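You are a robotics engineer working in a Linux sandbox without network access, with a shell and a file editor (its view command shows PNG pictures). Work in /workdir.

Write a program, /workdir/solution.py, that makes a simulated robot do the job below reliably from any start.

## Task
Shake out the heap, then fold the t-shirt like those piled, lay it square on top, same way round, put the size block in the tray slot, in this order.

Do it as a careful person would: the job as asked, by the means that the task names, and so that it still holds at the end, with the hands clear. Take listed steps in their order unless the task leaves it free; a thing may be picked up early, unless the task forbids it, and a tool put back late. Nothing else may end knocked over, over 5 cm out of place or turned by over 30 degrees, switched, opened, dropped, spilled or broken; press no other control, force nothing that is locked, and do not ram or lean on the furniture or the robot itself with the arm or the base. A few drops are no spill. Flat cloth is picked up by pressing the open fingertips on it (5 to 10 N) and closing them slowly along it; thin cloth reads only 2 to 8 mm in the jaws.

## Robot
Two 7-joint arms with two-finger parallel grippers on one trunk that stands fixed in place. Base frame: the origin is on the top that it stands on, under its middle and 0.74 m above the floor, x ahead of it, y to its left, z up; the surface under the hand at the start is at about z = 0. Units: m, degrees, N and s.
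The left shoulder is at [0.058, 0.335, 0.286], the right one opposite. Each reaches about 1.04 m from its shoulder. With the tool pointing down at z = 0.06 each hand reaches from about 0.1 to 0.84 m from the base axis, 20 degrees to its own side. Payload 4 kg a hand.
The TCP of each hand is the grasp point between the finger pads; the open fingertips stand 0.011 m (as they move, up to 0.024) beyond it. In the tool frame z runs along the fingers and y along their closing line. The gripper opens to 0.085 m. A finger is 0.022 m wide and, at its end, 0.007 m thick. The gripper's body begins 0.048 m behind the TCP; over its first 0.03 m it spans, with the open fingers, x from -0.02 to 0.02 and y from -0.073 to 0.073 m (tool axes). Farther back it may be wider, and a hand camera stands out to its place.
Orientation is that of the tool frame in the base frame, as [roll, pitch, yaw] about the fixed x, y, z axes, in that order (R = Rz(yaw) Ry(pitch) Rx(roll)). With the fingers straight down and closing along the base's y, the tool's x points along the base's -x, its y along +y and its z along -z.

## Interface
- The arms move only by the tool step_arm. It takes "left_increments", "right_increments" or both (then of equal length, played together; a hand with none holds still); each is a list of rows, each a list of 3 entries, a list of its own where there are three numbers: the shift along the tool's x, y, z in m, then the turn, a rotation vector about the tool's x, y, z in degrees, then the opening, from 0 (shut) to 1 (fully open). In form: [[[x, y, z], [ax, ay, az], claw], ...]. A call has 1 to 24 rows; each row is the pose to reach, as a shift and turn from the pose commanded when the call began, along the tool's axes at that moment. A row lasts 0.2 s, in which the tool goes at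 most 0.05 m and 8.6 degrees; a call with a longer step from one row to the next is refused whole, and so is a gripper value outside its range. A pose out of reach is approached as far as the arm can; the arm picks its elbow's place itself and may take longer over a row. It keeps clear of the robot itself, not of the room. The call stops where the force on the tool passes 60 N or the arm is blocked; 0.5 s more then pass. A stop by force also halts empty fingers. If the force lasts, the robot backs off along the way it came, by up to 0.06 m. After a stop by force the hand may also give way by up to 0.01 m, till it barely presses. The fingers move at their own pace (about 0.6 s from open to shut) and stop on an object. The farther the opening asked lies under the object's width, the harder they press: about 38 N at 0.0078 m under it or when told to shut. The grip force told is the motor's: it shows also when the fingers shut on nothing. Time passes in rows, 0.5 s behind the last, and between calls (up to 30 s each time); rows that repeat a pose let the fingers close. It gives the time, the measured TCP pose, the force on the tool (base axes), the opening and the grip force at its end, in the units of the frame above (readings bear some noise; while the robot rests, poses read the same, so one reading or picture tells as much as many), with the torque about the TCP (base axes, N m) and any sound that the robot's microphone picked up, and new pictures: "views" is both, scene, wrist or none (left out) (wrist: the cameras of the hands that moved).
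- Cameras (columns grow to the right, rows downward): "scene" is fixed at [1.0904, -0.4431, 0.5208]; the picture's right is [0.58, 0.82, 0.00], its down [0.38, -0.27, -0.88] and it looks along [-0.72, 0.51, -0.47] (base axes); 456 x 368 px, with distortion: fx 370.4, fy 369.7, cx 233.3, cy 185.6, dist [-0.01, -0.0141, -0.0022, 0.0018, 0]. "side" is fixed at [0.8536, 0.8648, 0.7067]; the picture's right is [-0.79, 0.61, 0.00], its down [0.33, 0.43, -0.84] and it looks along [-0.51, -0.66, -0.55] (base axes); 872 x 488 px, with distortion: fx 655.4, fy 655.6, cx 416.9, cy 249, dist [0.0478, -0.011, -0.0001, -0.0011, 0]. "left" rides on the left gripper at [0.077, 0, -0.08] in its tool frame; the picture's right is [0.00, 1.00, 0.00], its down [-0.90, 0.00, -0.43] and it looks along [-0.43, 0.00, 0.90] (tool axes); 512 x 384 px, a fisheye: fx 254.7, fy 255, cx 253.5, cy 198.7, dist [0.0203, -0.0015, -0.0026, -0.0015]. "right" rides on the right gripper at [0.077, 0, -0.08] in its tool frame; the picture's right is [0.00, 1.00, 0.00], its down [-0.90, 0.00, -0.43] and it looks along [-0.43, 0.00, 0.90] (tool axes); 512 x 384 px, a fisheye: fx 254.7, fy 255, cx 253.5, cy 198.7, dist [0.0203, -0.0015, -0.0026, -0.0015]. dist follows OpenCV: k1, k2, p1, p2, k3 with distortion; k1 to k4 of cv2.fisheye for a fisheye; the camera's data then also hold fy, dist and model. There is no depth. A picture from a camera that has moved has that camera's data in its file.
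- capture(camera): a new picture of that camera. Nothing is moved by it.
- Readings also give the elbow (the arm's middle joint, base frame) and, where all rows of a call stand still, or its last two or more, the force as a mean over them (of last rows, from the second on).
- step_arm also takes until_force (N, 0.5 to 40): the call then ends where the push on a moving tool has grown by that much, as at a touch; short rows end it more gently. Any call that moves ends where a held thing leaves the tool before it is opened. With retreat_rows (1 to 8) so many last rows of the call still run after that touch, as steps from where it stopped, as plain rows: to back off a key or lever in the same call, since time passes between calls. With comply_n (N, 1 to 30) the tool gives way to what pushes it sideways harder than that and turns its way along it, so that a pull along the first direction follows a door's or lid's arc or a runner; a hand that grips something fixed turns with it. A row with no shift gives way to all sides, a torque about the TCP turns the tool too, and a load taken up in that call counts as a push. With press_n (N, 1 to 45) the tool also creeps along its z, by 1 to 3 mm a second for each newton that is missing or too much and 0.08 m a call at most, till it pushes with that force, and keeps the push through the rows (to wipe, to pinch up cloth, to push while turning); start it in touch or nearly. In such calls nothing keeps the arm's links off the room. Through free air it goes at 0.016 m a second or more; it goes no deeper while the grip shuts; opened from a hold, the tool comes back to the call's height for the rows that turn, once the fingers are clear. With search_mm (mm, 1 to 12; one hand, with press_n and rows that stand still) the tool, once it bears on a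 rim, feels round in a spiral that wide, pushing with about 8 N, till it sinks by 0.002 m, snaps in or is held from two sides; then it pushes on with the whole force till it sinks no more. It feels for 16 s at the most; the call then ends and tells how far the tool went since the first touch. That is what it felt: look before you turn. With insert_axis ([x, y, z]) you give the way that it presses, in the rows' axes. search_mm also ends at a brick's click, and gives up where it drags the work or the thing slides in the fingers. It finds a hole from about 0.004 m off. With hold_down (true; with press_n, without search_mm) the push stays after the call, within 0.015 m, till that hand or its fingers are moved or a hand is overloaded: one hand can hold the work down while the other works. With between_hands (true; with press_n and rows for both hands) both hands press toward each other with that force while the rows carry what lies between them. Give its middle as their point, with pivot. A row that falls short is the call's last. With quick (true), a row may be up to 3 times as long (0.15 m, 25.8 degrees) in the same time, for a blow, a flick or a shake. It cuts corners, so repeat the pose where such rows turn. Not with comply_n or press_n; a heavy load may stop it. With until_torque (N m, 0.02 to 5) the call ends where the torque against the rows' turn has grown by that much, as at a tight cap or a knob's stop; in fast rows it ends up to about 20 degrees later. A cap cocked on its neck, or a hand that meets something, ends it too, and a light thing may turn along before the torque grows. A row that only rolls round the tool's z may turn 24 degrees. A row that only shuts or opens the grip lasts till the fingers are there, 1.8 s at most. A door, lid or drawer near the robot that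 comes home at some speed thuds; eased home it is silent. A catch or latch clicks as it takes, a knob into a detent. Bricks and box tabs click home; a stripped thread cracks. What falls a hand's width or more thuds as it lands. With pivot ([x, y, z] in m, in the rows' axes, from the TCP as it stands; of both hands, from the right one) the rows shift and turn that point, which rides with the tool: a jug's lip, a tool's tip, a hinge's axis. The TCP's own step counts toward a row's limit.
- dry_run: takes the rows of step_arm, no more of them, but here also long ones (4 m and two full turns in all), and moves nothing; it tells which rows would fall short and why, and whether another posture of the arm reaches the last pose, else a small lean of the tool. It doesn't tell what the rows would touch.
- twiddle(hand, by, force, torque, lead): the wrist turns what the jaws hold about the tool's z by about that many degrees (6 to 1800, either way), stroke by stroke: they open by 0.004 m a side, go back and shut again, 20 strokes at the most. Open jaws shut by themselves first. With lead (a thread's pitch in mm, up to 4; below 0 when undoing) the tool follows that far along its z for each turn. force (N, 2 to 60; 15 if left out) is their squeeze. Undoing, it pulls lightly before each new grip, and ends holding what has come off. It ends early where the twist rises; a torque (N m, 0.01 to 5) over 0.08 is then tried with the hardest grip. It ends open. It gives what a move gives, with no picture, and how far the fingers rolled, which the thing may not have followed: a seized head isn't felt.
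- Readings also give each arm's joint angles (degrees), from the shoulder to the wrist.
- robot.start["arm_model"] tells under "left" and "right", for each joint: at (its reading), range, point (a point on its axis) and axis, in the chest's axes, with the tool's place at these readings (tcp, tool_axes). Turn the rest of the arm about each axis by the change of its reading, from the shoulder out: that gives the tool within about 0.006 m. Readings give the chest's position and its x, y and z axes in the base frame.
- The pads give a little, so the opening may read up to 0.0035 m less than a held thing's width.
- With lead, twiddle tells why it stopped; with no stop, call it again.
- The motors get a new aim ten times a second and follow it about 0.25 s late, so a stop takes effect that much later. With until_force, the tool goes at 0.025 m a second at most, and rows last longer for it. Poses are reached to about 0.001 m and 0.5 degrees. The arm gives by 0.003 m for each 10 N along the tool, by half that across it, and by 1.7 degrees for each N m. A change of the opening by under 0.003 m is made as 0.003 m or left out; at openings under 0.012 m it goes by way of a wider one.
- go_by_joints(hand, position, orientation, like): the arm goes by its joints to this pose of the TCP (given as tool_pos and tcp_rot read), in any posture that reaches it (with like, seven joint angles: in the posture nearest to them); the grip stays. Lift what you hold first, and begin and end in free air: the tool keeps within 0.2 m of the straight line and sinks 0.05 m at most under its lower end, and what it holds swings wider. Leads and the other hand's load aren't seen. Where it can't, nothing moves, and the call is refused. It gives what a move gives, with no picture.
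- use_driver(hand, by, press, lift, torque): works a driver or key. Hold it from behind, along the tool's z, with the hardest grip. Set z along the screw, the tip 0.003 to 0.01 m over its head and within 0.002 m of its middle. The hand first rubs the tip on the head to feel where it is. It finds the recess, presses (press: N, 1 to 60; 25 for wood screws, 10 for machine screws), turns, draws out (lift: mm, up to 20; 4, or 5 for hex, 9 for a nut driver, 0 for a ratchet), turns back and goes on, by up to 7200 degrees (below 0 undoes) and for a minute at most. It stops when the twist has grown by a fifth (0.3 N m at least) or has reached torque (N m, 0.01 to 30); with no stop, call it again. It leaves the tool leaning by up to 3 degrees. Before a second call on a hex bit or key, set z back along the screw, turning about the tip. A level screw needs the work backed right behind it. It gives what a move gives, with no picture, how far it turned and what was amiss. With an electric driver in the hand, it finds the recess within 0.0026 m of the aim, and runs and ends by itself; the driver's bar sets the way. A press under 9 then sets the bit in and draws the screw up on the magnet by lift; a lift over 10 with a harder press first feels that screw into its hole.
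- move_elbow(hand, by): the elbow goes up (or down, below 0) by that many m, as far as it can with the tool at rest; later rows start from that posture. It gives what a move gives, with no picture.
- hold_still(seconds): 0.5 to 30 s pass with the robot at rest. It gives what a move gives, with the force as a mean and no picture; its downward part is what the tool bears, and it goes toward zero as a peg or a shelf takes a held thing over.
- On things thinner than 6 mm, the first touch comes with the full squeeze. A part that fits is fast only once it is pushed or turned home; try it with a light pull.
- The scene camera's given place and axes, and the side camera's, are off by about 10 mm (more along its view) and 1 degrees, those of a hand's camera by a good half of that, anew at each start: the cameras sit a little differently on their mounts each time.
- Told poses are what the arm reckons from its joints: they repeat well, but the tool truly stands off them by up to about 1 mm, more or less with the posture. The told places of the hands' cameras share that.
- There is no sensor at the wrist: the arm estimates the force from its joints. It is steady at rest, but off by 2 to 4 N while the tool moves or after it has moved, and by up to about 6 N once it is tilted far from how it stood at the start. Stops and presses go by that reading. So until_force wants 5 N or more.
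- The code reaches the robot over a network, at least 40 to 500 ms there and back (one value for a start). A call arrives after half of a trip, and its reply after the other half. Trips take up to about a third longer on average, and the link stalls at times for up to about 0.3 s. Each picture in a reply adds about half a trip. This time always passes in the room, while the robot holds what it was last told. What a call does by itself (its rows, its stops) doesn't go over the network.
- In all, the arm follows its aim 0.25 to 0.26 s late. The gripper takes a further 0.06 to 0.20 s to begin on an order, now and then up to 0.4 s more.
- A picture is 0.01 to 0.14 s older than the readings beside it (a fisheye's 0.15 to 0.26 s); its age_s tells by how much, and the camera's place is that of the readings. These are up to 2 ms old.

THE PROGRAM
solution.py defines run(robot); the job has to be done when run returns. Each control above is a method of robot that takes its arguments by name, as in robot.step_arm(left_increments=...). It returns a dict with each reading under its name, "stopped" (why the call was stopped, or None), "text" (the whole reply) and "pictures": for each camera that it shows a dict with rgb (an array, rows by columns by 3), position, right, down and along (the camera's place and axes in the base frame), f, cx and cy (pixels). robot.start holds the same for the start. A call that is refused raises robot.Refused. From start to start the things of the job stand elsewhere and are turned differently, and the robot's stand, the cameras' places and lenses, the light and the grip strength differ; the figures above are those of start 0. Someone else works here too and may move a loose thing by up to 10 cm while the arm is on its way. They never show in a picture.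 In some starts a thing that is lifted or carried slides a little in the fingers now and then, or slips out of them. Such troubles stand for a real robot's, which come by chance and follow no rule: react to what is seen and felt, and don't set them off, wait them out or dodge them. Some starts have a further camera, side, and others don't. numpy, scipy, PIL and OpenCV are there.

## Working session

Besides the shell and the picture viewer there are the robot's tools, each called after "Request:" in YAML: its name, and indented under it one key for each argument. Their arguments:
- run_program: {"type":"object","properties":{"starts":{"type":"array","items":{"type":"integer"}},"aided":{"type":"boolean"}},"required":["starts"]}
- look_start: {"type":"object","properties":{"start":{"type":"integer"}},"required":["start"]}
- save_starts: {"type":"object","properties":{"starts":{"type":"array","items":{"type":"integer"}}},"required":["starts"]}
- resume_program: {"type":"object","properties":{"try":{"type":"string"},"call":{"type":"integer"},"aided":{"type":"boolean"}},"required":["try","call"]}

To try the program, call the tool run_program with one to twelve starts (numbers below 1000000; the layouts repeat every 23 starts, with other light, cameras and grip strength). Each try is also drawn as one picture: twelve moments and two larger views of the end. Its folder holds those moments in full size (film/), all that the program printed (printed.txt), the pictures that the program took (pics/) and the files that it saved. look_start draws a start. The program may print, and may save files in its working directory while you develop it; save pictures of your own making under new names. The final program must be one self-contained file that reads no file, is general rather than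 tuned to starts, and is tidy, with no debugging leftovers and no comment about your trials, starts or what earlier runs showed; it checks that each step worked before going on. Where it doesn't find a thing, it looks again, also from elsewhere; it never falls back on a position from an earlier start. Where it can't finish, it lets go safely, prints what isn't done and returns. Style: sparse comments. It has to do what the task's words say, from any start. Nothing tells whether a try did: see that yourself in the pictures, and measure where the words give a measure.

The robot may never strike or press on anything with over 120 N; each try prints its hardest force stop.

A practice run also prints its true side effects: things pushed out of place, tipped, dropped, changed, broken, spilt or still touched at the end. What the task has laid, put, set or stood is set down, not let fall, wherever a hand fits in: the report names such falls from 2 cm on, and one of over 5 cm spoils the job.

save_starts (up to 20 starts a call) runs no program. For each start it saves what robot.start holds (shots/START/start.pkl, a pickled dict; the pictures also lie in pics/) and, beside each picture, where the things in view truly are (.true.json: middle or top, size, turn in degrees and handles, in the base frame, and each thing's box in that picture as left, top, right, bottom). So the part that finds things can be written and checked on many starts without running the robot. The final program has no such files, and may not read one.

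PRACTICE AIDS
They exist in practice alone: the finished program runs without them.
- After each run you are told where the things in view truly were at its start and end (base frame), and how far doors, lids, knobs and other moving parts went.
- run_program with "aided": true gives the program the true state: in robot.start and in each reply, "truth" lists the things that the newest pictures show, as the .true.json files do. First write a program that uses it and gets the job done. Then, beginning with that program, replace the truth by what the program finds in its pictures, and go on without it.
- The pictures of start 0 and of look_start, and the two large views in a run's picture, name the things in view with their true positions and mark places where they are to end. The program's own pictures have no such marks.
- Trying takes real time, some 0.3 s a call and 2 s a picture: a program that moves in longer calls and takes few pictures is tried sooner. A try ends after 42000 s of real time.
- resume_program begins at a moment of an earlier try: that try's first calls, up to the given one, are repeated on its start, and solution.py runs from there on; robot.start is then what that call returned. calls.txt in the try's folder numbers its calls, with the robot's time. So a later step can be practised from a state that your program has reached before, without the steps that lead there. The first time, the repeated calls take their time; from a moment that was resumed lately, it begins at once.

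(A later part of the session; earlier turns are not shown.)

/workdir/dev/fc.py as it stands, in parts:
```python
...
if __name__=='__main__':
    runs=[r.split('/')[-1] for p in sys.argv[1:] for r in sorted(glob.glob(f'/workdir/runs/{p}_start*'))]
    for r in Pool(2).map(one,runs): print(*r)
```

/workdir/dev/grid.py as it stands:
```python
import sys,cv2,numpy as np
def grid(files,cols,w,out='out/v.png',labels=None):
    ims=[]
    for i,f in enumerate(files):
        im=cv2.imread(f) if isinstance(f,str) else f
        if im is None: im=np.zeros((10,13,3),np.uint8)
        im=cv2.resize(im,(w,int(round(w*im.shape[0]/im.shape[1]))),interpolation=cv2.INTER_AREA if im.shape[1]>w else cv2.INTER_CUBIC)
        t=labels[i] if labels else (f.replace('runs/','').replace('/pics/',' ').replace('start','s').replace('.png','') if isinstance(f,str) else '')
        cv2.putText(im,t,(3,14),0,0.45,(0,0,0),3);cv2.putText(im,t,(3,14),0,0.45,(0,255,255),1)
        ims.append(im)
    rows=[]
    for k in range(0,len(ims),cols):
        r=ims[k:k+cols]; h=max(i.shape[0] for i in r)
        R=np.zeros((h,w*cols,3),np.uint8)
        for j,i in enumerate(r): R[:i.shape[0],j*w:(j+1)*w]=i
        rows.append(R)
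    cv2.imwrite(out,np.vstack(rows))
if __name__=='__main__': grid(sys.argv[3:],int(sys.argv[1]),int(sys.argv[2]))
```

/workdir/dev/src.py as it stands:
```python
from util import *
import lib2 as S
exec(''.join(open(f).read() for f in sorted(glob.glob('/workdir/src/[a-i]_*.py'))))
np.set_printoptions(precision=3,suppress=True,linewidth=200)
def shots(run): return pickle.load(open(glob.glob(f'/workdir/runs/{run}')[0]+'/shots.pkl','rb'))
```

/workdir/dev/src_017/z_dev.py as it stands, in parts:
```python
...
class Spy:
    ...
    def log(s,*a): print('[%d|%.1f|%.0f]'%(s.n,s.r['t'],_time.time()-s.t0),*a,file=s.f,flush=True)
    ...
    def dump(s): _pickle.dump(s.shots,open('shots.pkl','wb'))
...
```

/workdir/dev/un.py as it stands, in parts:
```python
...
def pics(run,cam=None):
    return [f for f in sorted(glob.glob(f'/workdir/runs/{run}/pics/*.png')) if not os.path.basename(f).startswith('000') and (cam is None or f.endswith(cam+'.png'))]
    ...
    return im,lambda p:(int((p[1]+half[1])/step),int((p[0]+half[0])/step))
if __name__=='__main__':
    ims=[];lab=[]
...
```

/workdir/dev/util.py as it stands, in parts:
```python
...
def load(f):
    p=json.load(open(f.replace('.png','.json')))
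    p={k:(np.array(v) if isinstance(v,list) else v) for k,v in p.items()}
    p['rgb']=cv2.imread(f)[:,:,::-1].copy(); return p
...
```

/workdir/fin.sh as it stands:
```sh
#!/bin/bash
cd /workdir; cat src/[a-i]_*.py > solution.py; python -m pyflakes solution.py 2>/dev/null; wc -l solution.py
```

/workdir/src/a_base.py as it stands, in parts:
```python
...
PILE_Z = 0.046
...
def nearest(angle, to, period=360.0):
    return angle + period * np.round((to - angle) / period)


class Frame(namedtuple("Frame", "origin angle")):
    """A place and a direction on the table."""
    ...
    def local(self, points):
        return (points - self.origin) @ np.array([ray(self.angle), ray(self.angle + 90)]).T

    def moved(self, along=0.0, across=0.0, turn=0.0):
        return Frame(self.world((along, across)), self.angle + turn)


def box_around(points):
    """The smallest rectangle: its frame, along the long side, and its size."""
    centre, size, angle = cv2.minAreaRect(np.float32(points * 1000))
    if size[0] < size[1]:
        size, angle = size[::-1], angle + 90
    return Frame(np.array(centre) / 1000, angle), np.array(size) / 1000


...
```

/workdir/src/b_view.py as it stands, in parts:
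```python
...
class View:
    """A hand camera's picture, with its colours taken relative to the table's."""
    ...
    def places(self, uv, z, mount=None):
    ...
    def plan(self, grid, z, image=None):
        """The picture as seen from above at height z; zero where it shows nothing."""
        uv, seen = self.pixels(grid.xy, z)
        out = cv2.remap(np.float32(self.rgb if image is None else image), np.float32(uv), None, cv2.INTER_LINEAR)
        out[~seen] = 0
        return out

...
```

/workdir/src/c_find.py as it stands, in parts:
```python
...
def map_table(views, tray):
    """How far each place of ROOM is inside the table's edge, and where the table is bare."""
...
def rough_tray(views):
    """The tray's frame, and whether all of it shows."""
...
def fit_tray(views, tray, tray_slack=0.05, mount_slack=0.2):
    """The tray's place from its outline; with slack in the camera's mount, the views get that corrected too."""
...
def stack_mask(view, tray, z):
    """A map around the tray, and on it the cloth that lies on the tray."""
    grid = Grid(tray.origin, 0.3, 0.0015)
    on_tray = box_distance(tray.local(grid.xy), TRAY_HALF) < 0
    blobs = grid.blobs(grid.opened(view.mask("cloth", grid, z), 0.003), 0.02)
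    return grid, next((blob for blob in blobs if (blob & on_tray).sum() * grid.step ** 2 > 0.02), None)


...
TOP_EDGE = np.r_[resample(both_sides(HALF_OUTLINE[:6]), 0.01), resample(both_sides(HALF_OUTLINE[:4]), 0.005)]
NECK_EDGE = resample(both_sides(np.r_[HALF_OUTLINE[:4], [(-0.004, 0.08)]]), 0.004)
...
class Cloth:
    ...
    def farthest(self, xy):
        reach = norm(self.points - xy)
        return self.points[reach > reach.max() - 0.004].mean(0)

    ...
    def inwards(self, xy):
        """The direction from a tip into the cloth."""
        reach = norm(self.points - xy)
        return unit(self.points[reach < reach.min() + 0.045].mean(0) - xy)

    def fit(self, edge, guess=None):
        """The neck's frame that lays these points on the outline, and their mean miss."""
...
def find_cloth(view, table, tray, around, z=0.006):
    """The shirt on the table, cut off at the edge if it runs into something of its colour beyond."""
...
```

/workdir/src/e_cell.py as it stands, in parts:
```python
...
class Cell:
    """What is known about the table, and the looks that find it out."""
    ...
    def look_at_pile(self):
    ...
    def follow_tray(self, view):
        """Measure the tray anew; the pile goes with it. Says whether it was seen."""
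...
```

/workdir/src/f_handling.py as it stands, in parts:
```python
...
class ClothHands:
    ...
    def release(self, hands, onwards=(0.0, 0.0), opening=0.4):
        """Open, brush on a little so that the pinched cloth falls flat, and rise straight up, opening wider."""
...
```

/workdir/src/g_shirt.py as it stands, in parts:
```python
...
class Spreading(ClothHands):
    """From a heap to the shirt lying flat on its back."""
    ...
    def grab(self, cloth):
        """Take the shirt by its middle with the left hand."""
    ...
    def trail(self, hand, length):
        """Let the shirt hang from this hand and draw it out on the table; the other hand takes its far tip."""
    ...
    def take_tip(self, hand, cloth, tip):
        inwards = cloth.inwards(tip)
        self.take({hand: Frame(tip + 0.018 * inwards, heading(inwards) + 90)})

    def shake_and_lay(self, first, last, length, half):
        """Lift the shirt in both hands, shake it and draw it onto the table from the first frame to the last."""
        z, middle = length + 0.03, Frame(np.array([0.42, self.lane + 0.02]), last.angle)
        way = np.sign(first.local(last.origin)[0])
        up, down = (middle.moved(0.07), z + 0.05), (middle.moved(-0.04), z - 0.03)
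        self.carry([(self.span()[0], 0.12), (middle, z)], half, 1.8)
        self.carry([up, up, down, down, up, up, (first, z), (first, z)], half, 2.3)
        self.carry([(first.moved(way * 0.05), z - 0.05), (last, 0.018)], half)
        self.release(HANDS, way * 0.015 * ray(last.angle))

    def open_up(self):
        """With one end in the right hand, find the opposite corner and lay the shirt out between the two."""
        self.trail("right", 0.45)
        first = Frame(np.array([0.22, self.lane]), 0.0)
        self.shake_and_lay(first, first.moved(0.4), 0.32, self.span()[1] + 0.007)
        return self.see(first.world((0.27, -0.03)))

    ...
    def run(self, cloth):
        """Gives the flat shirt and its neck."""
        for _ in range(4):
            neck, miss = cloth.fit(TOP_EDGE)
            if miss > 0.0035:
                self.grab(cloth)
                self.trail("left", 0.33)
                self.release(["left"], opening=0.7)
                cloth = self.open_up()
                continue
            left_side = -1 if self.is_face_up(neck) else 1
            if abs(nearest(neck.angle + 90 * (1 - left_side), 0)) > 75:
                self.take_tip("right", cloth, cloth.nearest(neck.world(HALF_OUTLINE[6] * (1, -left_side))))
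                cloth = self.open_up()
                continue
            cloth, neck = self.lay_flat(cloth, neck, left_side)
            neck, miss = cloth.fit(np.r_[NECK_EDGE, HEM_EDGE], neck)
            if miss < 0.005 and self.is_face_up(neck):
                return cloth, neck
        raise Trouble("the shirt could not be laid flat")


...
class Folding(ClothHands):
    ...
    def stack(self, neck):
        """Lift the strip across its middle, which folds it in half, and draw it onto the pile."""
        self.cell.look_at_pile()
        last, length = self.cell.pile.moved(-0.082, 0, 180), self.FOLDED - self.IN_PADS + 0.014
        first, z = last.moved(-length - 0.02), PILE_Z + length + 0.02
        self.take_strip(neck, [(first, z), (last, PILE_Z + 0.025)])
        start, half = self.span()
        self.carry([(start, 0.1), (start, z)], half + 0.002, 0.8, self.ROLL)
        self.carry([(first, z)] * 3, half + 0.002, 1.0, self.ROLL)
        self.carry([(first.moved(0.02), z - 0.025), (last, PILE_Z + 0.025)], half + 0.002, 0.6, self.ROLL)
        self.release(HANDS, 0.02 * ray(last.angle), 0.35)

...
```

```bash
cd /workdir; cat > dev/skew.py <<'EOF'
from un import *
from multiprocessing import Pool
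num=lambda f:int(os.path.basename(f)[:3])
def edges(local,x,w=0.012):
    a=local[np.abs(local[:,0]-x)<w,1]; return np.array([a.min(),a.max()])
def one(a):
    run,strip=a
    F=pics(run); R=pics(run,'right'); L=pics(run,'left')
    V=[View(load(f)) for f in F[:8]]; tray=fit_tray(V[4:7],rough_tray(V[4:5])[0],mount_slack=1); mount=V[4].mount
    table,bare=map_table(V,tray); fit_tray(V[7:8],tray,tray_slack=0.001,mount_slack=1); lm=V[7].mount
    sf=[f for f in L if num(f)==strip][0] if strip else L[-1]
    before=[f for f in R if num(f)<num(sf)][-1]; after=[f for f in R if num(f)>num(sf)][0]
    c=types.SimpleNamespace(tray=tray,arms=None); c.look=lambda *a:View(load(before),mount); Cell.look_at_pile(c)
    v=View(load(after),mount); Cell.follow_tray(c,v); g,m=stack_mask(v,c.tray,PILE_Z+0.012); loc=c.pile.local(g.xy[m])
    top=np.array([edges(loc,x) for x in (-0.085,0,0.08)])
    v=View(load(sf),lm); s=find_cloth(v,table,tray,v.places(np.array([[256.,140]]),0)[0],0.008)
    box,size=box_around(s.points); best=None
    for t in (0,180):
        n,miss=s.fit(NECK_EDGE[np.abs(NECK_EDGE[:,1])<0.066],box.moved(turn=t).moved(size[0]/2-0.014))
        if best is None or miss<best[1]: best=n,miss
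    neck=best[0]; fr=Frame(neck.origin,nearest(box.angle,neck.angle,180)); l=fr.local(s.points)
    st=np.array([edges(l,x) for x in (-0.38,-0.212,-0.12,-0.035)]); mid=st[1].mean()
    return run,int(run.split('start')[1])%23,c.pile,top,st-mid,-mid,neck.angle-fr.angle,fr
if __name__=='__main__':
    runs=[(r.split('/')[-1],0) for p in sys.argv[1:] for r in sorted(glob.glob(f'/workdir/runs/{p}_start*')) if not r.endswith('017_start78')]
    if '017' in sys.argv: runs.append(('017_start88',87))
    for run,lay,pile,top,st,neck,na,fr in sorted(Pool(2).map(one,runs),key=lambda r:r[2].angle%360):
        print(run,'L%2d'%lay,'pile %.2f %.2f %4.0f'%(*pile.origin,pile.angle%360),'stack mid',np.round(top.mean(1)*1000).astype(int),'w',np.round(np.diff(top)[:,0]*1000).astype(int),'| strip mid',np.round(st.mean(1)*1000).astype(int),'w',np.round(np.diff(st)[:,0]*1000).astype(int),'neck %3.0f %3.0f'%(neck*1000,na),'at %.2f %.2f %4.0f'%(*fr.origin,fr.angle%360))
EOF
python dev/skew.py 013 017
```

```text
013_start62 L16 pile 0.25 -0.19  134 stack mid [1 0 5] w [181 194 191] | strip mid [2 0 0 5] w [178 182 176 173] neck   2   1 at 0.32 0.02  210
017_start85 L16 pile 0.25 -0.19  134 stack mid [3 6 7] w [184 189 191] | strip mid [1 0 1 3] w [178 178 175 172] neck   4   1 at 0.32 0.02  211
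017_start84 L15 pile 0.25 -0.20  138 stack mid [3 3 5] w [178 190 191] | strip mid [2 0 0 2] w [177 174 169 166] neck   3   2 at 0.32 -0.01  211
017_start88 L19 pile 0.26 -0.21  140 stack mid [ 1 -1 -1] w [175 182 185] | strip mid [ 3  0 -2  0] w [176 172 165 165] neck   3   0 at 0.31 0.02  211
017_start88 L19 pile 0.26 -0.21  141 stack mid [ 3  6 10] w [181 187 194] | strip mid [ 3  0 -1  3] w [168 171 168 171] neck   1   1 at 0.31 0.03  210
017_start71 L 2 pile 0.53 -0.20  175 stack mid [4 3 3] w [176 176 177] | strip mid [1 0 0 7] w [178 170 170 170] neck   2   1 at 0.27 0.02  210
017_start86 L17 pile 0.54 -0.18  178 stack mid [0 2 3] w [171 175 177] | strip mid [ 2  0  5 11] w [177 169 169 163] neck   3   1 at 0.27 0.02  211
013_start56 L10 pile 0.53 -0.27  179 stack mid [ 1 -3  0] w [175 182 185] | strip mid [2 0 0 5] w [179 170 168 168] neck   4   4 at 0.27 -0.05  211
017_start69 L 0 pile 0.54 -0.20  180 stack mid [5 2 4] w [173 180 179] | strip mid [3 0 0 7] w [175 171 166 169] neck   3   4 at 0.27 0.01  210
013_start64 L18 pile 0.52 -0.16  181 stack mid [2 5 6] w [176 180 179] | strip mid [3 0 0 5] w [171 173 171 168] neck   3   1 at 0.26 0.06  210
013_start60 L14 pile 0.52 -0.28  181 stack mid [2 2 3] w [171 176 181] | strip mid [1 0 1 5] w [175 170 168 167] neck   2   0 at 0.28 -0.05  210
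017_start82 L13 pile 0.52 -0.34  181 stack mid [ 2  7 10] w [174 183 186] | strip mid [2 0 1 5] w [181 170 167 171] neck   3   2 at 0.28 -0.11  210
013_start52 L 6 pile 0.53 -0.41  181 stack mid [0 1 0] w [170 171 170] | strip mid [4 0 1 9] w [174 171 165 167] neck   6   4 at 0.28 -0.11  211
013_start57 L11 pile 0.51 -0.15  182 stack mid [ 2 -1  1] w [179 177 182] | strip mid [3 0 0 4] w [174 174 174 171] neck  -3  -1 at 0.25 0.05  211
013_start50 L 4 pile 0.52 -0.20  182 stack mid [1 4 2] w [181 180 185] | strip mid [3 0 1 3] w [186 174 168 171] neck   5   1 at 0.27 0.02  212
013_start66 L20 pile 0.53 -0.15  182 stack mid [0 1 0] w [172 173 170] | strip mid [-2  0  2  5] w [176 172 166 165] neck   0   4 at 0.24 0.06  209
013_start49 L 3 pile 0.54 -0.20  183 stack mid [4 1 5] w [175 177 178] | strip mid [3 0 1 5] w [178 175 171 173] neck   2   2 at 0.28 0.09  210
017_start76 L 7 pile 0.45 -0.46  183 stack mid [-2 -2 -1] w [176 175 175] | strip mid [3 0 0 3] w [176 170 170 174] neck   6   3 at 0.24 -0.11  209
017_start81 L12 pile 0.53 -0.48  184 stack mid [-2 -4 -3] w [173 178 177] | strip mid [1 0 1 6] w [177 172 166 170] neck   4   2 at 0.28 -0.12  211
017_start91 L22 pile 0.48 -0.11  184 stack mid [-2  0 -1] w [175 181 183] | strip mid [-1  0  0  2] w [178 172 167 165] neck   5   5 at 0.23 0.11  211
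017_start74 L 5 pile 0.53 -0.14  185 stack mid [3 1 0] w [177 181 183] | strip mid [3 0 0 3] w [178 178 174 178] neck   6   1 at 0.24 0.05  210
013_start67 L21 pile 0.51 -0.15  185 stack mid [0 0 2] w [177 171 172] | strip mid [3 0 3 8] w [174 173 168 165] neck   1   0 at 0.28 0.08  211
013_start54 L 8 pile 0.53 -0.26  186 stack mid [-1  0  4] w [175 176 178] | strip mid [3 0 0 3] w [172 174 172 171] neck  -3   1 at 0.27 -0.05  211
013_start47 L 1 pile 0.52 -0.15  191 stack mid [1 2 2] w [165 172 174] | strip mid [4 0 1 2] w [170 162 163 158] neck   1   5 at 0.26 0.05  210
```

```bash
cd /workdir; Q=runs/017_start88/pics; python dev/grid.py 5 400 $Q/124_right.png $Q/132_left.png $Q/142_left.png $Q/149_right.png $Q/157_left.png $Q/167_left.png $Q/174_right.png $Q/182_left.png $Q/192_left.png $Q/198_right.png $Q/206_left.png $Q/216_left.png $Q/222_left.png $Q/228_right.png $Q/236_left.png $Q/246_left.png $Q/252_right.png $Q/260_left.png $Q/270_left.png $Q/282_left.png
```

```text
(no output)
```

View /workdir/out/v.png

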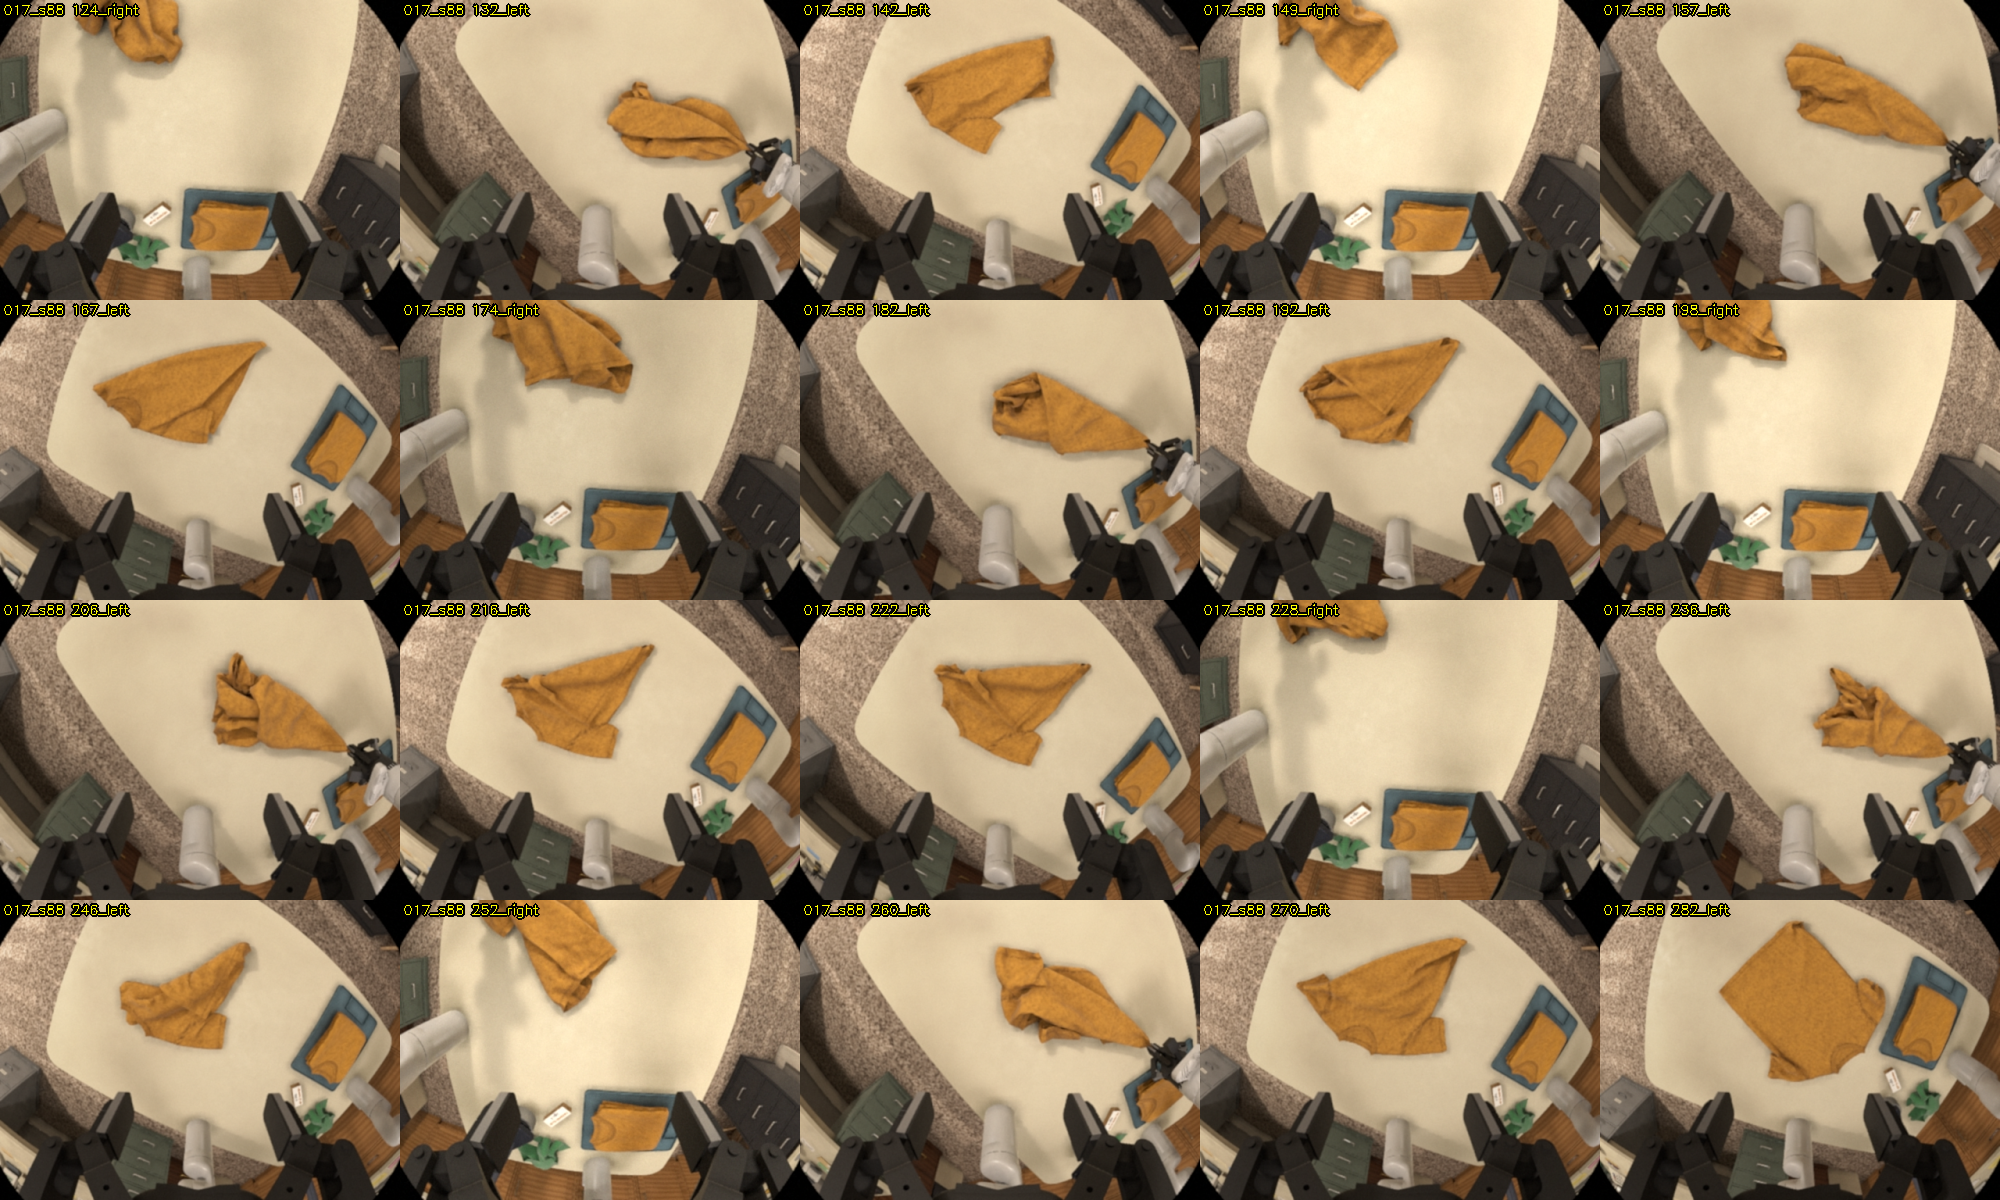

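```bash
cd /workdir; python - <<'EOF'
def sub(path,old,new):
    s=open(path).read(); assert s.count(old)==1,(path,old,s.count(old)); open(path,'w').write(s.replace(old,new))
G='src/g_shirt.py'
sub(G,'''        for _ in range(4):
            neck, miss = cloth.fit(TOP_EDGE)
            if miss > 0.0035:
                self.grab(cloth)
                self.trail("left", 0.33)
                self.release(["left"], opening=0.7)
                cloth = self.open_up()
                continue
''','''        for attempt in range(6):
            neck, miss = cloth.fit(TOP_EDGE)
            if miss > 0.0035:
                self.take_an_end(cloth, by_near_tip=attempt % 2)
                cloth = self.open_up()
                continue
''')
sub(G,'''    def shake_and_lay(''','''    def take_an_end(self, cloth, by_near_tip):
        """Get a corner into the right hand: the one that hung lowest before, or one that trails from the middle."""
        if by_near_tip:
            self.take_tip("right", cloth, cloth.farthest(cloth.centre + (1, 0)))
        else:
            self.grab(cloth)
            self.trail("left", 0.33)
            self.release(["left"], opening=0.7)

    def shake_and_lay(''')
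sub(G,'self.cell.pile.moved(-0.082, 0, 180)','self.cell.pile.moved(-0.082, -0.002, 180)')
EOF
cat > src/x8.py <<'EOF'

real_run=run
def run(robot):
    spy=Spy(robot); flip=[True]
    init=Cell.__init__
    def init2(s,r): init(s,r); spy.arms=s.arms
    Cell.__init__=init2
    end=Spreading.take_an_end
    def end2(s,cloth,by_near_tip):
        if flip: by_near_tip=flip.pop()
        spy.log('END',by_near_tip); end(s,cloth,by_near_tip)
    Spreading.take_an_end=end2
    try: real_run(spy)
    except Exception: spy.log(_tb.format_exc()); print('EXC',_sys.exc_info()[1])
    spy.dump()
EOF
./fin.sh; python dev/dry.py 17 9 12; ./mk.sh x8
python - <<'EOF'
import glob,os
c=[l.split() for l in open('/workdir/runs/017_start88/calls.txt') if 'capture' in l]
p=[os.path.basename(f) for f in sorted(glob.glob('/workdir/runs/017_start88/pics/*.png')) if not os.path.basename(f).startswith('000')]
print(len(c),len(p)); print([(a[0],a[1],b) for a,b in zip(c,p)][20:38])
EOF
cat > dev/tip.py <<'EOF'
from un import *
ims=[]
for run,ns in (('017_start88',(142,167,192,216,246,270)),('017_start76',(141,167))):
    F=pics(run); V=[View(load(f)) for f in F[:8]]; tray=fit_tray(V[4:7],rough_tray(V[4:5])[0],mount_slack=1); table,bare=map_table(V,tray)
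    for n in ns:
        v=View(load(f'/workdir/runs/{run}/pics/{n}_left.png')); c=find_cloth(v,table,tray,np.array([0.45,0.1]))
        tip=c.farthest(c.centre+(1,0)); g=tip+0.018*c.inwards(tip); print(run,n,tip,round(c.fit(TOP_EDGE)[1],4))
        im=bgr(v.plan(c.grid,0.006,v.picture['rgb'])); cv2.circle(im,tuple(np.int32((g-c.grid.corner)/c.grid.step)[::-1].tolist()),4,(255,0,0),-1); ims.append(im[::-1,::-1][100:450,100:450].copy())
grid(ims,4,400)
EOF
python dev/tip.py
```

```text
1212 solution.py
Starting over: the shirt does not lie neatly on the pile.
17 robot s 227 cpu 4 0(0) 0(0) 1(0) [0.39 0.18 18] 4(0,0) [0.44 0.14 -60] 1(0,0) 2(4,5) 1(0) 0(0) 0(0) 1(0) [0.39 0.18 18] 4(0,0) [0.44 0.14 -60] 1(0,0) 2(4,5)
Starting over: the shirt does not lie neatly on the pile.
9 robot s 229 cpu 4 0(0) 0(0) 0(0) [0.47 0.15 18] 4(0,0) [0.51 0.15 -60] 1(0,0) 3(6,4) 0(0) 0(0) 0(0) 0(0) [0.47 0.15 18] 4(0,0) [0.51 0.15 -60] 1(0,0) 3(6,4)
Starting over: the shirt does not lie neatly on the pile.
12 robot s 224 cpu 6 0(0) 0(0) 0(0) [0.44 0.05 18] 2(0,0) [0.46 0.00 -60] 1(0,0) 4(4,5) 0(0) 0(0) 0(0) 0(0) [0.44 0.05 18] 2(0,0) [0.46 0.00 -60] 1(0,0) 4(4,5)
53 53
[('86', '222.5', '110_left.png'), ('88', '225.1', '112_left.png'), ('92', '232.1', '117_left.png'), ('98', '245.6', '124_right.png'), ('105', '262.3', '132_left.png'), ('114', '289.0', '142_left.png'), ('120', '302.7', '149_right.png'), ('127', '321.7', '157_left.png'), ('136', '344.2', '167_left.png'), ('142', '357.8', '174_right.png'), ('149', '373.6', '182_left.png'), ('158', '398.2', '192_left.png'), ('164', '412.2', '198_right.png'), ('171', '430.4', '206_left.png'), ('180', '455.6', '216_left.png'), ('183', '460.6', '220_left.png'), ('185', '462.5', '222_left.png'), ('191', '475.5', '228_right.png')]
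017_start88 142 [0.37 0.29] 0.0045
017_start88 167 [0.386 0.225] 0.0041
017_start88 192 [0.388 0.221] 0.0039
017_start88 216 [0.336 0.223] 0.0043
017_start88 246 [0.358 0.186] 0.0054
017_start88 270 [0.328 0.124] 0.0017
017_start76 141 [0.431 0.152] 0.0074
017_start76 167 [0.34  0.092] 0.0012
```

View /workdir/out/v.png

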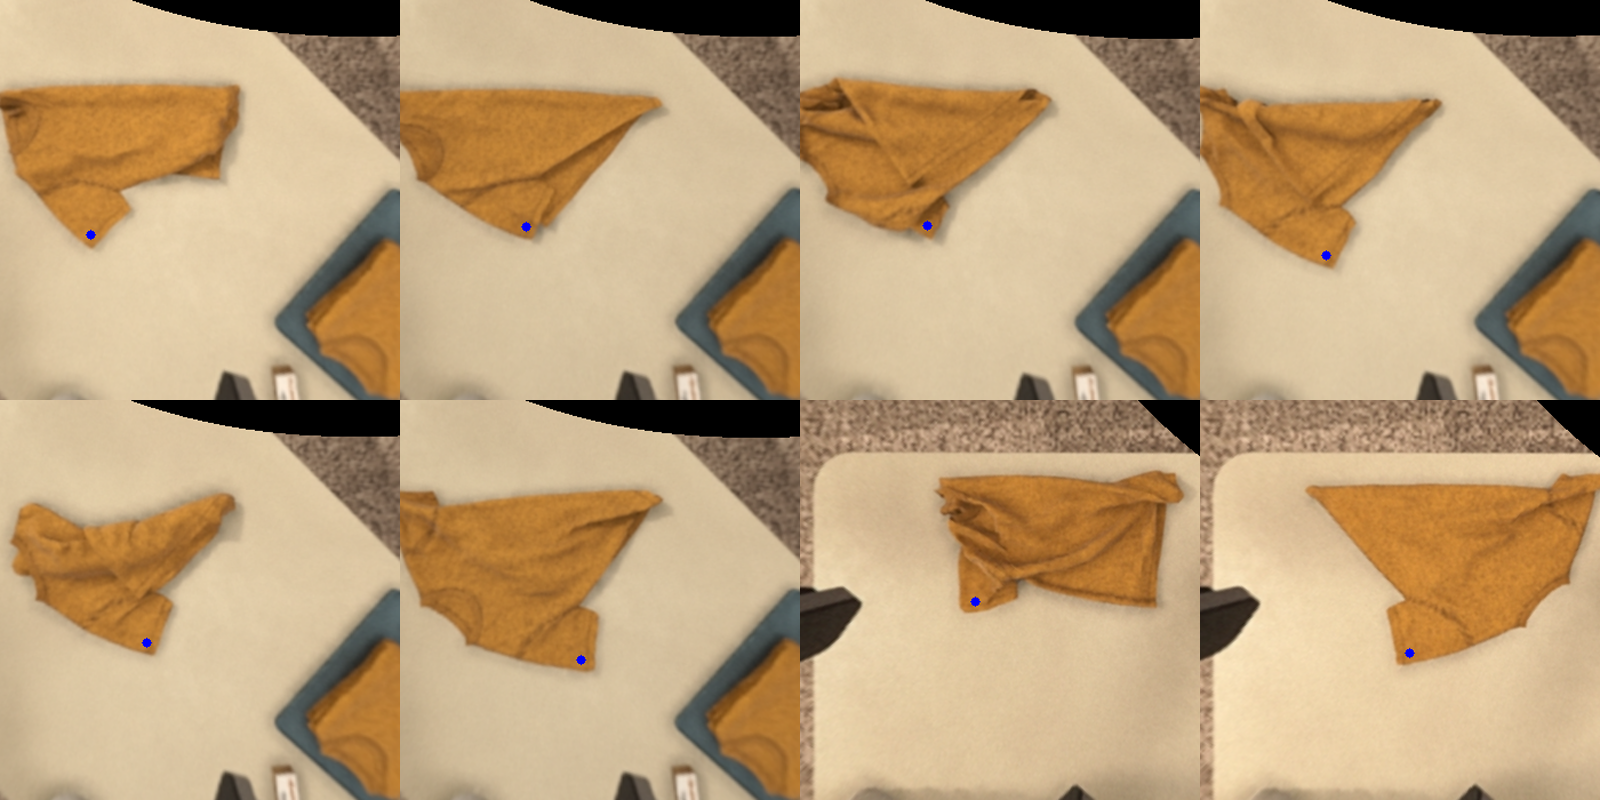

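Request:
resume_program:
  try: "017_start88"
  call: 158

```text
start 88: the program ran to its end; ended at 871 s after 187 calls; force stops 0; side effects: none; picture: runs/022_start88/film.png
truly, at the start (base frame, m): orange club t-shirt middle [0.601, 0.476, 0.034], its own corners (two of the hem, then the upper outer ends) [[0.562, 0.419, 0.002], [0.594, 0.465, 0.001], [0.694, 0.446, 0.001], [0.5, 0.474, 0.005]], the middle of its top edge [0.658, 0.548, 0.002], 21% lying open; size block middle [0.116, -0.049, 0.011], turned -173.0 degrees; tray slot top [0.378, -0.313, 0.004], turned 49.0 degrees; folded orange club t-shirt middle [0.257, -0.203, 0.035], turned 50.0 degrees; folded orange club t-shirt middle [0.258, -0.211, 0.014], turned 47.0 degrees; shirt tray middle [0.277, -0.225, 0.007], turned 49.0 degrees
truly, at the end (base frame, m): orange club t-shirt middle [0.264, -0.202, 0.059], its own corners (two of the hem, then the upper outer ends) [[0.174, -0.192, 0.052], [0.221, -0.116, 0.059], [0.193, -0.159, 0.054], [0.247, -0.143, 0.065]], the middle of its top edge [0.188, -0.123, 0.047], 28% lying open; size block middle [0.379, -0.314, 0.015], turned -131.0 degrees; tray slot top [0.378, -0.313, 0.004], turned 49.0 degrees; folded orange club t-shirt middle [0.259, -0.204, 0.035], turned 50.0 degrees; shirt tray middle [0.278, -0.225, 0.007], turned 49.0 degrees; folded orange club t-shirt middle [0.259, -0.212, 0.014], turned 47.0 degrees
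Starting over: the shirt could not be laid flat.
Not done: the shirt is on the pile, but not neatly.
```

```bash
cd /workdir; ./fin.sh; cat runs/022_start88/printed.txt; grep -E "END|stopped|Traceback|capture" runs/022_start88/log.txt | cut -c1-140; python dev/grid.py 5 400 $(ls runs/022_start88/pics/*.png | tail -n +10 | head -20)
```

```text
1212 solution.py
Starting over: the shirt could not be laid flat.
Not done: the shirt is on the pile, but not neatly.
[4|404.8|20] capture left survey<<module> #0
[5|404.8|22] capture right survey<<module> #1
[7|407.4|29] capture left survey<<module> #2
[8|407.4|31] capture right survey<<module> #3
[10|410.8|40] capture right look<calibrate #4
[12|413.4|49] capture right look<calibrate #5
[14|417.3|62] capture right look<calibrate #6
[16|422.0|80] capture left look<survey #7
[18|426.8|96] capture right look<look_at_pile #8
[20|428.8|103] capture left look<see #9
[22|430.9|110] capture left look<see #10
[22|430.9|110] END True
[29|449.5|401] capture left trail<open_up #11
[38|473.6|826] capture left look<see #12
[38|473.6|827] END 1
[45|491.3|1012] capture left trail<open_up #13
[54|518.5|1670] capture left look<see #14
[54|518.5|1671] END 0
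[60|536.4|1959] capture right trail<take_an_end #15
[67|553.5|2199] capture left trail<open_up #16
[76|581.2|2850] capture left look<see #17
[76|581.2|2850] END 1
[83|601.1|3094] capture left trail<open_up #18
[92|626.1|3523] capture left look<see #19
[92|626.1|3524] END 0
[98|640.8|3755] capture right trail<take_an_end #20
[105|663.3|4284] capture left trail<open_up #21
[114|688.0|4757] capture left look<see #22
[116|690.9|4770] capture left look<is_face_up #23
[123|713.3|5211] capture left trail<open_up #24
[132|739.4|5635] capture left look<see #25
[135|744.6|5646] capture left look<see #26
[137|747.3|5652] capture left look<see #27
[139|750.7|5660] capture left look<is_face_up #28
[148|774.2|5978] capture left look<see #29
[150|777.0|5985] capture left look<is_face_up #30
[159|805.7|6359] capture right look<look_at_pile #31
[161|808.7|6368] capture left look<see #32
[170|843.2|7077] capture right look<look_at_stack #33
[172|846.6|7090] capture right look<find #34
[174|850.0|7102] capture right pick_up<<module> #35
[180|861.9|7151] capture right set_down<<module> #36
[182|864.8|7179]  set_down<<module> (2) {'until_force': 6} stopped in row 2 (right hand): the force on the tool changed by as much as was as
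[186|869.0|7220] capture right look<is_home #37
```

View /workdir/out/v.png

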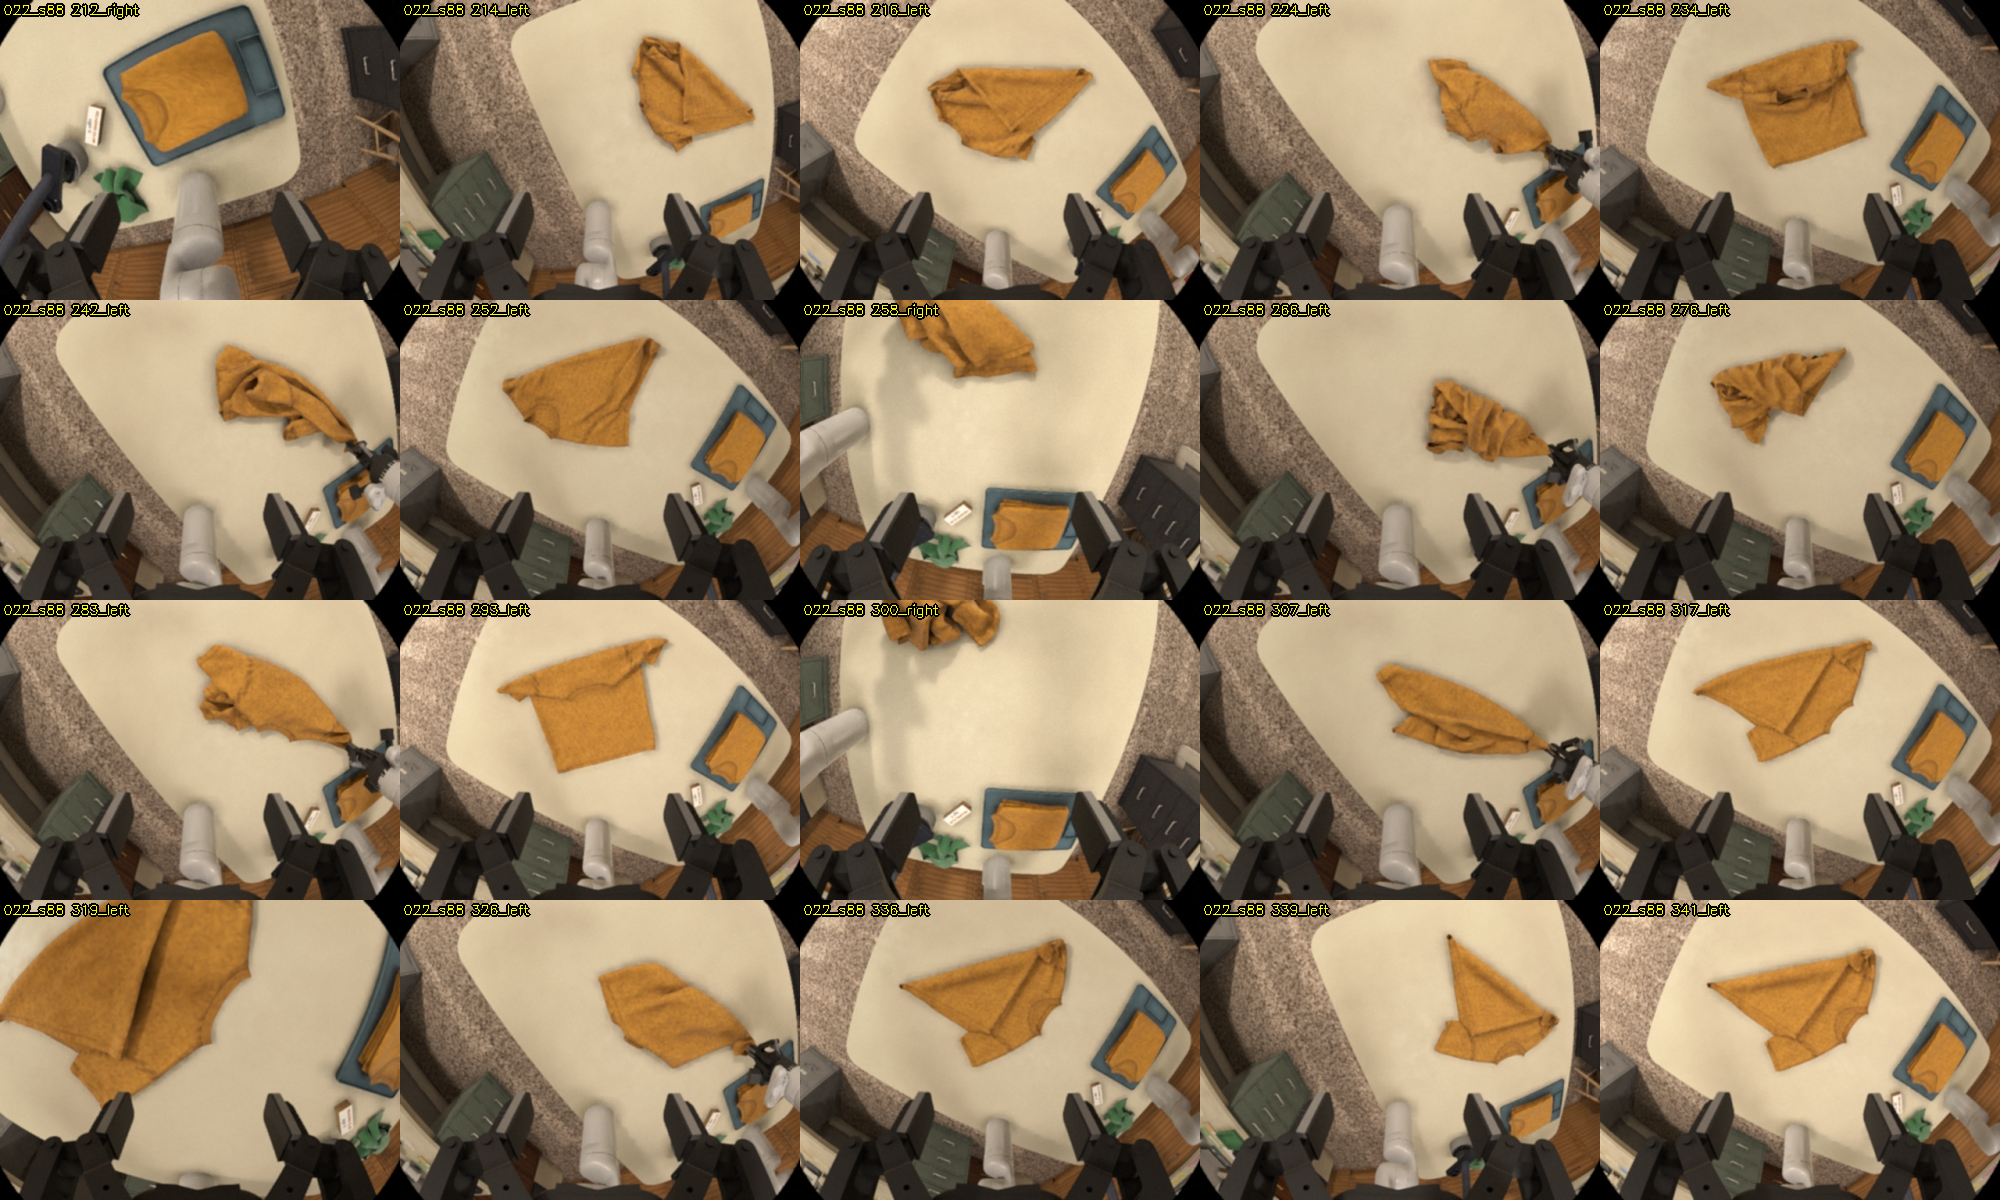

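```bash
cd /workdir; awk '/^\[5[4-9]\||^\[6[0-9]\||^\[7[0-6]\|/{p=1} /^\[77\|/{p=0} p' runs/022_start88/log.txt | cut -c1-190; python dev/grid.py 4 500 $(ls runs/022_start88/pics/*.png | tail -n 10 | head -8)
```

```text
[54|518.5|1670] capture left look<see #14
[54|518.5|1671] END 0
[55|521.4|1678]  pinch<take (5) {'quick': True}  
       l [0.518, 0.249, 0.043, -190.0, -0.017, -0.098, 1.0] F [-0.7, 2.2, 1.1] w 0.0429 j [22, 39, 19, 102, -18, 42, 16]
[56|522.3|1686]  pinch<take (1)   
       l [0.518, 0.248, 0.008, -190.0, 0.0, 0.0, 0.5] F [0.3, 0.3, 1.3] w 0.0429 j [21, 43, 17, 103, -20, 37, 17]
[57|530.3|1872]  pinch<take (9) {'press_n': 7}  
       l [0.52, 0.248, 0.005, -190.1, 0.081, -0.116, 0.5] F [1.1, 0.3, 7.0] w 0.0029 j [21, 43, 17, 103, -20, 37, 18]
[58|532.1|1899]  trail<take_an_end (4) {'quick': True}  
       l [0.398, 0.165, 0.354, -189.999, 0.365, 0.342, 0.0] F [-0.5, -0.4, 0.5] w 0.0023 j [36, 8, 12, 85, -1, 87, -14]
       r [0.361, -0.42, 0.359, -190.301, 0.259, -0.25, 1.0] F [0.0, -1.8, 0.8] w 0.0853 j [17, -1, 33, 94, 1, 87, 6]
[59|536.4|1954]  trail<take_an_end (14)   
       l [0.399, 0.494, 0.044, -190.099, -0.429, -0.127, 0.0] F [-1.4, 0.0, 1.9] w 0.0023 j [-12, 32, 19, 118, -18, 33, 54]
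       r [0.397, 0.148, 0.349, -125.1, -0.245, 0.173, 1.0] F [0.9, 0.7, 0.3] w 0.0853 j [56, 42, 3, 32, -3, 106, 1]
[60|536.4|1959] capture right trail<take_an_end #15
[61|538.8|1988]  pinch<take (5) {'quick': True}  
       r [0.495, 0.172, 0.044, -70.601, 0.244, 0.51, 1.0] F [1.2, 0.6, 2.1] w 0.0429 j [44, 62, -13, 50, 12, 69, 55]
[62|539.6|2000]  pinch<take (1)   
       r [0.493, 0.17, 0.004, -70.7, 0.038, -0.411, 0.5] F [1.9, -0.6, 1.7] w 0.0429 j [45, 65, -12, 51, 13, 66, 54]
[63|543.1|2053]  pinch<take (9) {'press_n': 7}  
       r [0.494, 0.17, 0.0, -70.5, 0.0, 0.0, 0.5] F [2.4, 0.2, 8.0] w 0.0041 j [44, 65, -13, 51, 13, 65, 54]
[64|546.4|2095]  release<take_an_end (6)   
       l [0.399, 0.494, 0.135, -190.099, -0.429, -0.127, 0.0] F [0.1, 0.5, 2.5] w 0.0812 j [-8, 21, 24, 113, -11, 49, 47]
[65|549.8|2141]  trail<open_up (6) {'quick': True}  
       l [0.359, 0.68, 0.36, -150.1, 0.186, -0.124, 0.95] F [0.1, -0.1, 2.2] w 0.0853 j [-28, 22, 35, 68, -12, 94, 30]
       r [0.399, 0.448, 0.467, -70.209, 20.382, 44.993, 0.0] F [1.0, 1.1, 0.4] w 0.0035 j [64, 46, -10, 26, 10, 60, 40]
[66|553.5|2195]  trail<open_up (15)   
       l [0.392, 0.406, 0.346, -166.8, -0.023, 0.097, 1.0] F [-1.3, 0.5, 1.4] w 0.0853 j [3, 3, 18, 92, -1, 85, 1]
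       r [0.397, -0.002, 0.044, -70.601, 0.089, 0.349, 0.0] F [1.2, 0.6, -0.3] w 0.0035 j [38, 39, -9, 100, 8, 41, 58]
[67|553.5|2199] capture left trail<open_up #16
[68|556.0|2238]  pinch<take (5) {'quick': True}  
       l [0.437, 0.32, 0.041, -110.7, -0.058, 0.129, 1.0] F [1.2, 1.2, 2.9] w 0.0429 j [26, 34, 35, 119, -33, 36, -38]
[69|556.9|2253]  pinch<take (1)   
       l [0.437, 0.319, 0.006, -110.7, -0.094, 0.035, 0.5] F [-0.6, 1.0, 2.7] w 0.0432 j [23, 39, 30, 120, -38, 31, -34]
[70|564.9|2500]  pinch<take (9) {'press_n': 7}  
       l [0.437, 0.319, 0.007, -110.3, 0.281, -0.104, 0.5] F [-0.1, -0.3, 6.9] w 0.0061 j [23, 38, 30, 121, -38, 30, -34]
[71|567.1|2567]  carry<shake_and_lay (5) {'quick': True}  
       l [0.421, 0.435, 0.348, -103.402, -0.653, -0.153, 0.0] F [-0.7, -0.8, 0.7] w 0.0049 j [20, 10, 44, 86, -7, 88, -52]
       r [0.421, 0.096, 0.35, -63.399, -0.581, 0.044, 0.0] F [0.1, 0.3, -1.1] w 0.0035 j [44, 38, -14, 42, 8, 102, 63]
[72|571.4|2685]  carry<shake_and_lay (12) {'quick': True}  
       l [0.221, 0.414, 0.349, -103.5, 0.241, 0.148, 0.0] F [0.4, 0.5, 1.7] w 0.0049 j [26, -25, 29, 110, 12, 92, -75]
       r [0.22, 0.076, 0.348, -63.299, 0.447, 0.001, 0.0] F [1.0, 0.4, 1.3] w 0.0035 j [56, 18, -18, 74, 6, 89, 43]
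[73|575.3|2788]  carry<shake_and_lay (12)   
       l [0.62, 0.415, 0.019, -103.1, 0.172, -0.143, 0.0] F [-0.4, -0.5, 1.6] w 0.0049 j [9, 54, 33, 80, -32, 56, -45]
       r [0.62, 0.076, 0.019, -63.3, 0.0, 0.0, 0.0] F [0.3, -0.2, 0.1] w 0.0035 j [33, 69, -10, 38, 10, 74, 77]
[74|577.6|2835]  release<shake_and_lay (6)   
       l [0.636, 0.414, 0.136, -103.1, 0.27, -0.165, 0.0] F [0.7, 0.4, 1.0] w 0.0557 j [9, 47, 36, 70, -27, 71, -50]
       r [0.634, 0.076, 0.135, -63.209, 1.336, 1.347, 0.0] F [1.0, 0.5, -0.5] w 0.0557 j [33, 64, -11, 26, 9, 88, 79]
[75|581.2|2848]  look<see (9) {'quick': True}  
       l [0.507, 0.21, 0.445, -195.0, 1.545, -0.414, 0.65] F [0.0, 0.6, 1.0] w 0.0853 j [24, 22, 18, 50, -7, 108, 5]
       r [0.361, -0.42, 0.359, -189.901, 0.574, -0.202, 0.65] F [0.2, 0.3, 2.3] w 0.0853 j [2, -1, 18, 94, 0, 87, 7]
[76|581.2|2850] capture left look<see #17
[76|581.2|2850] END 1
```

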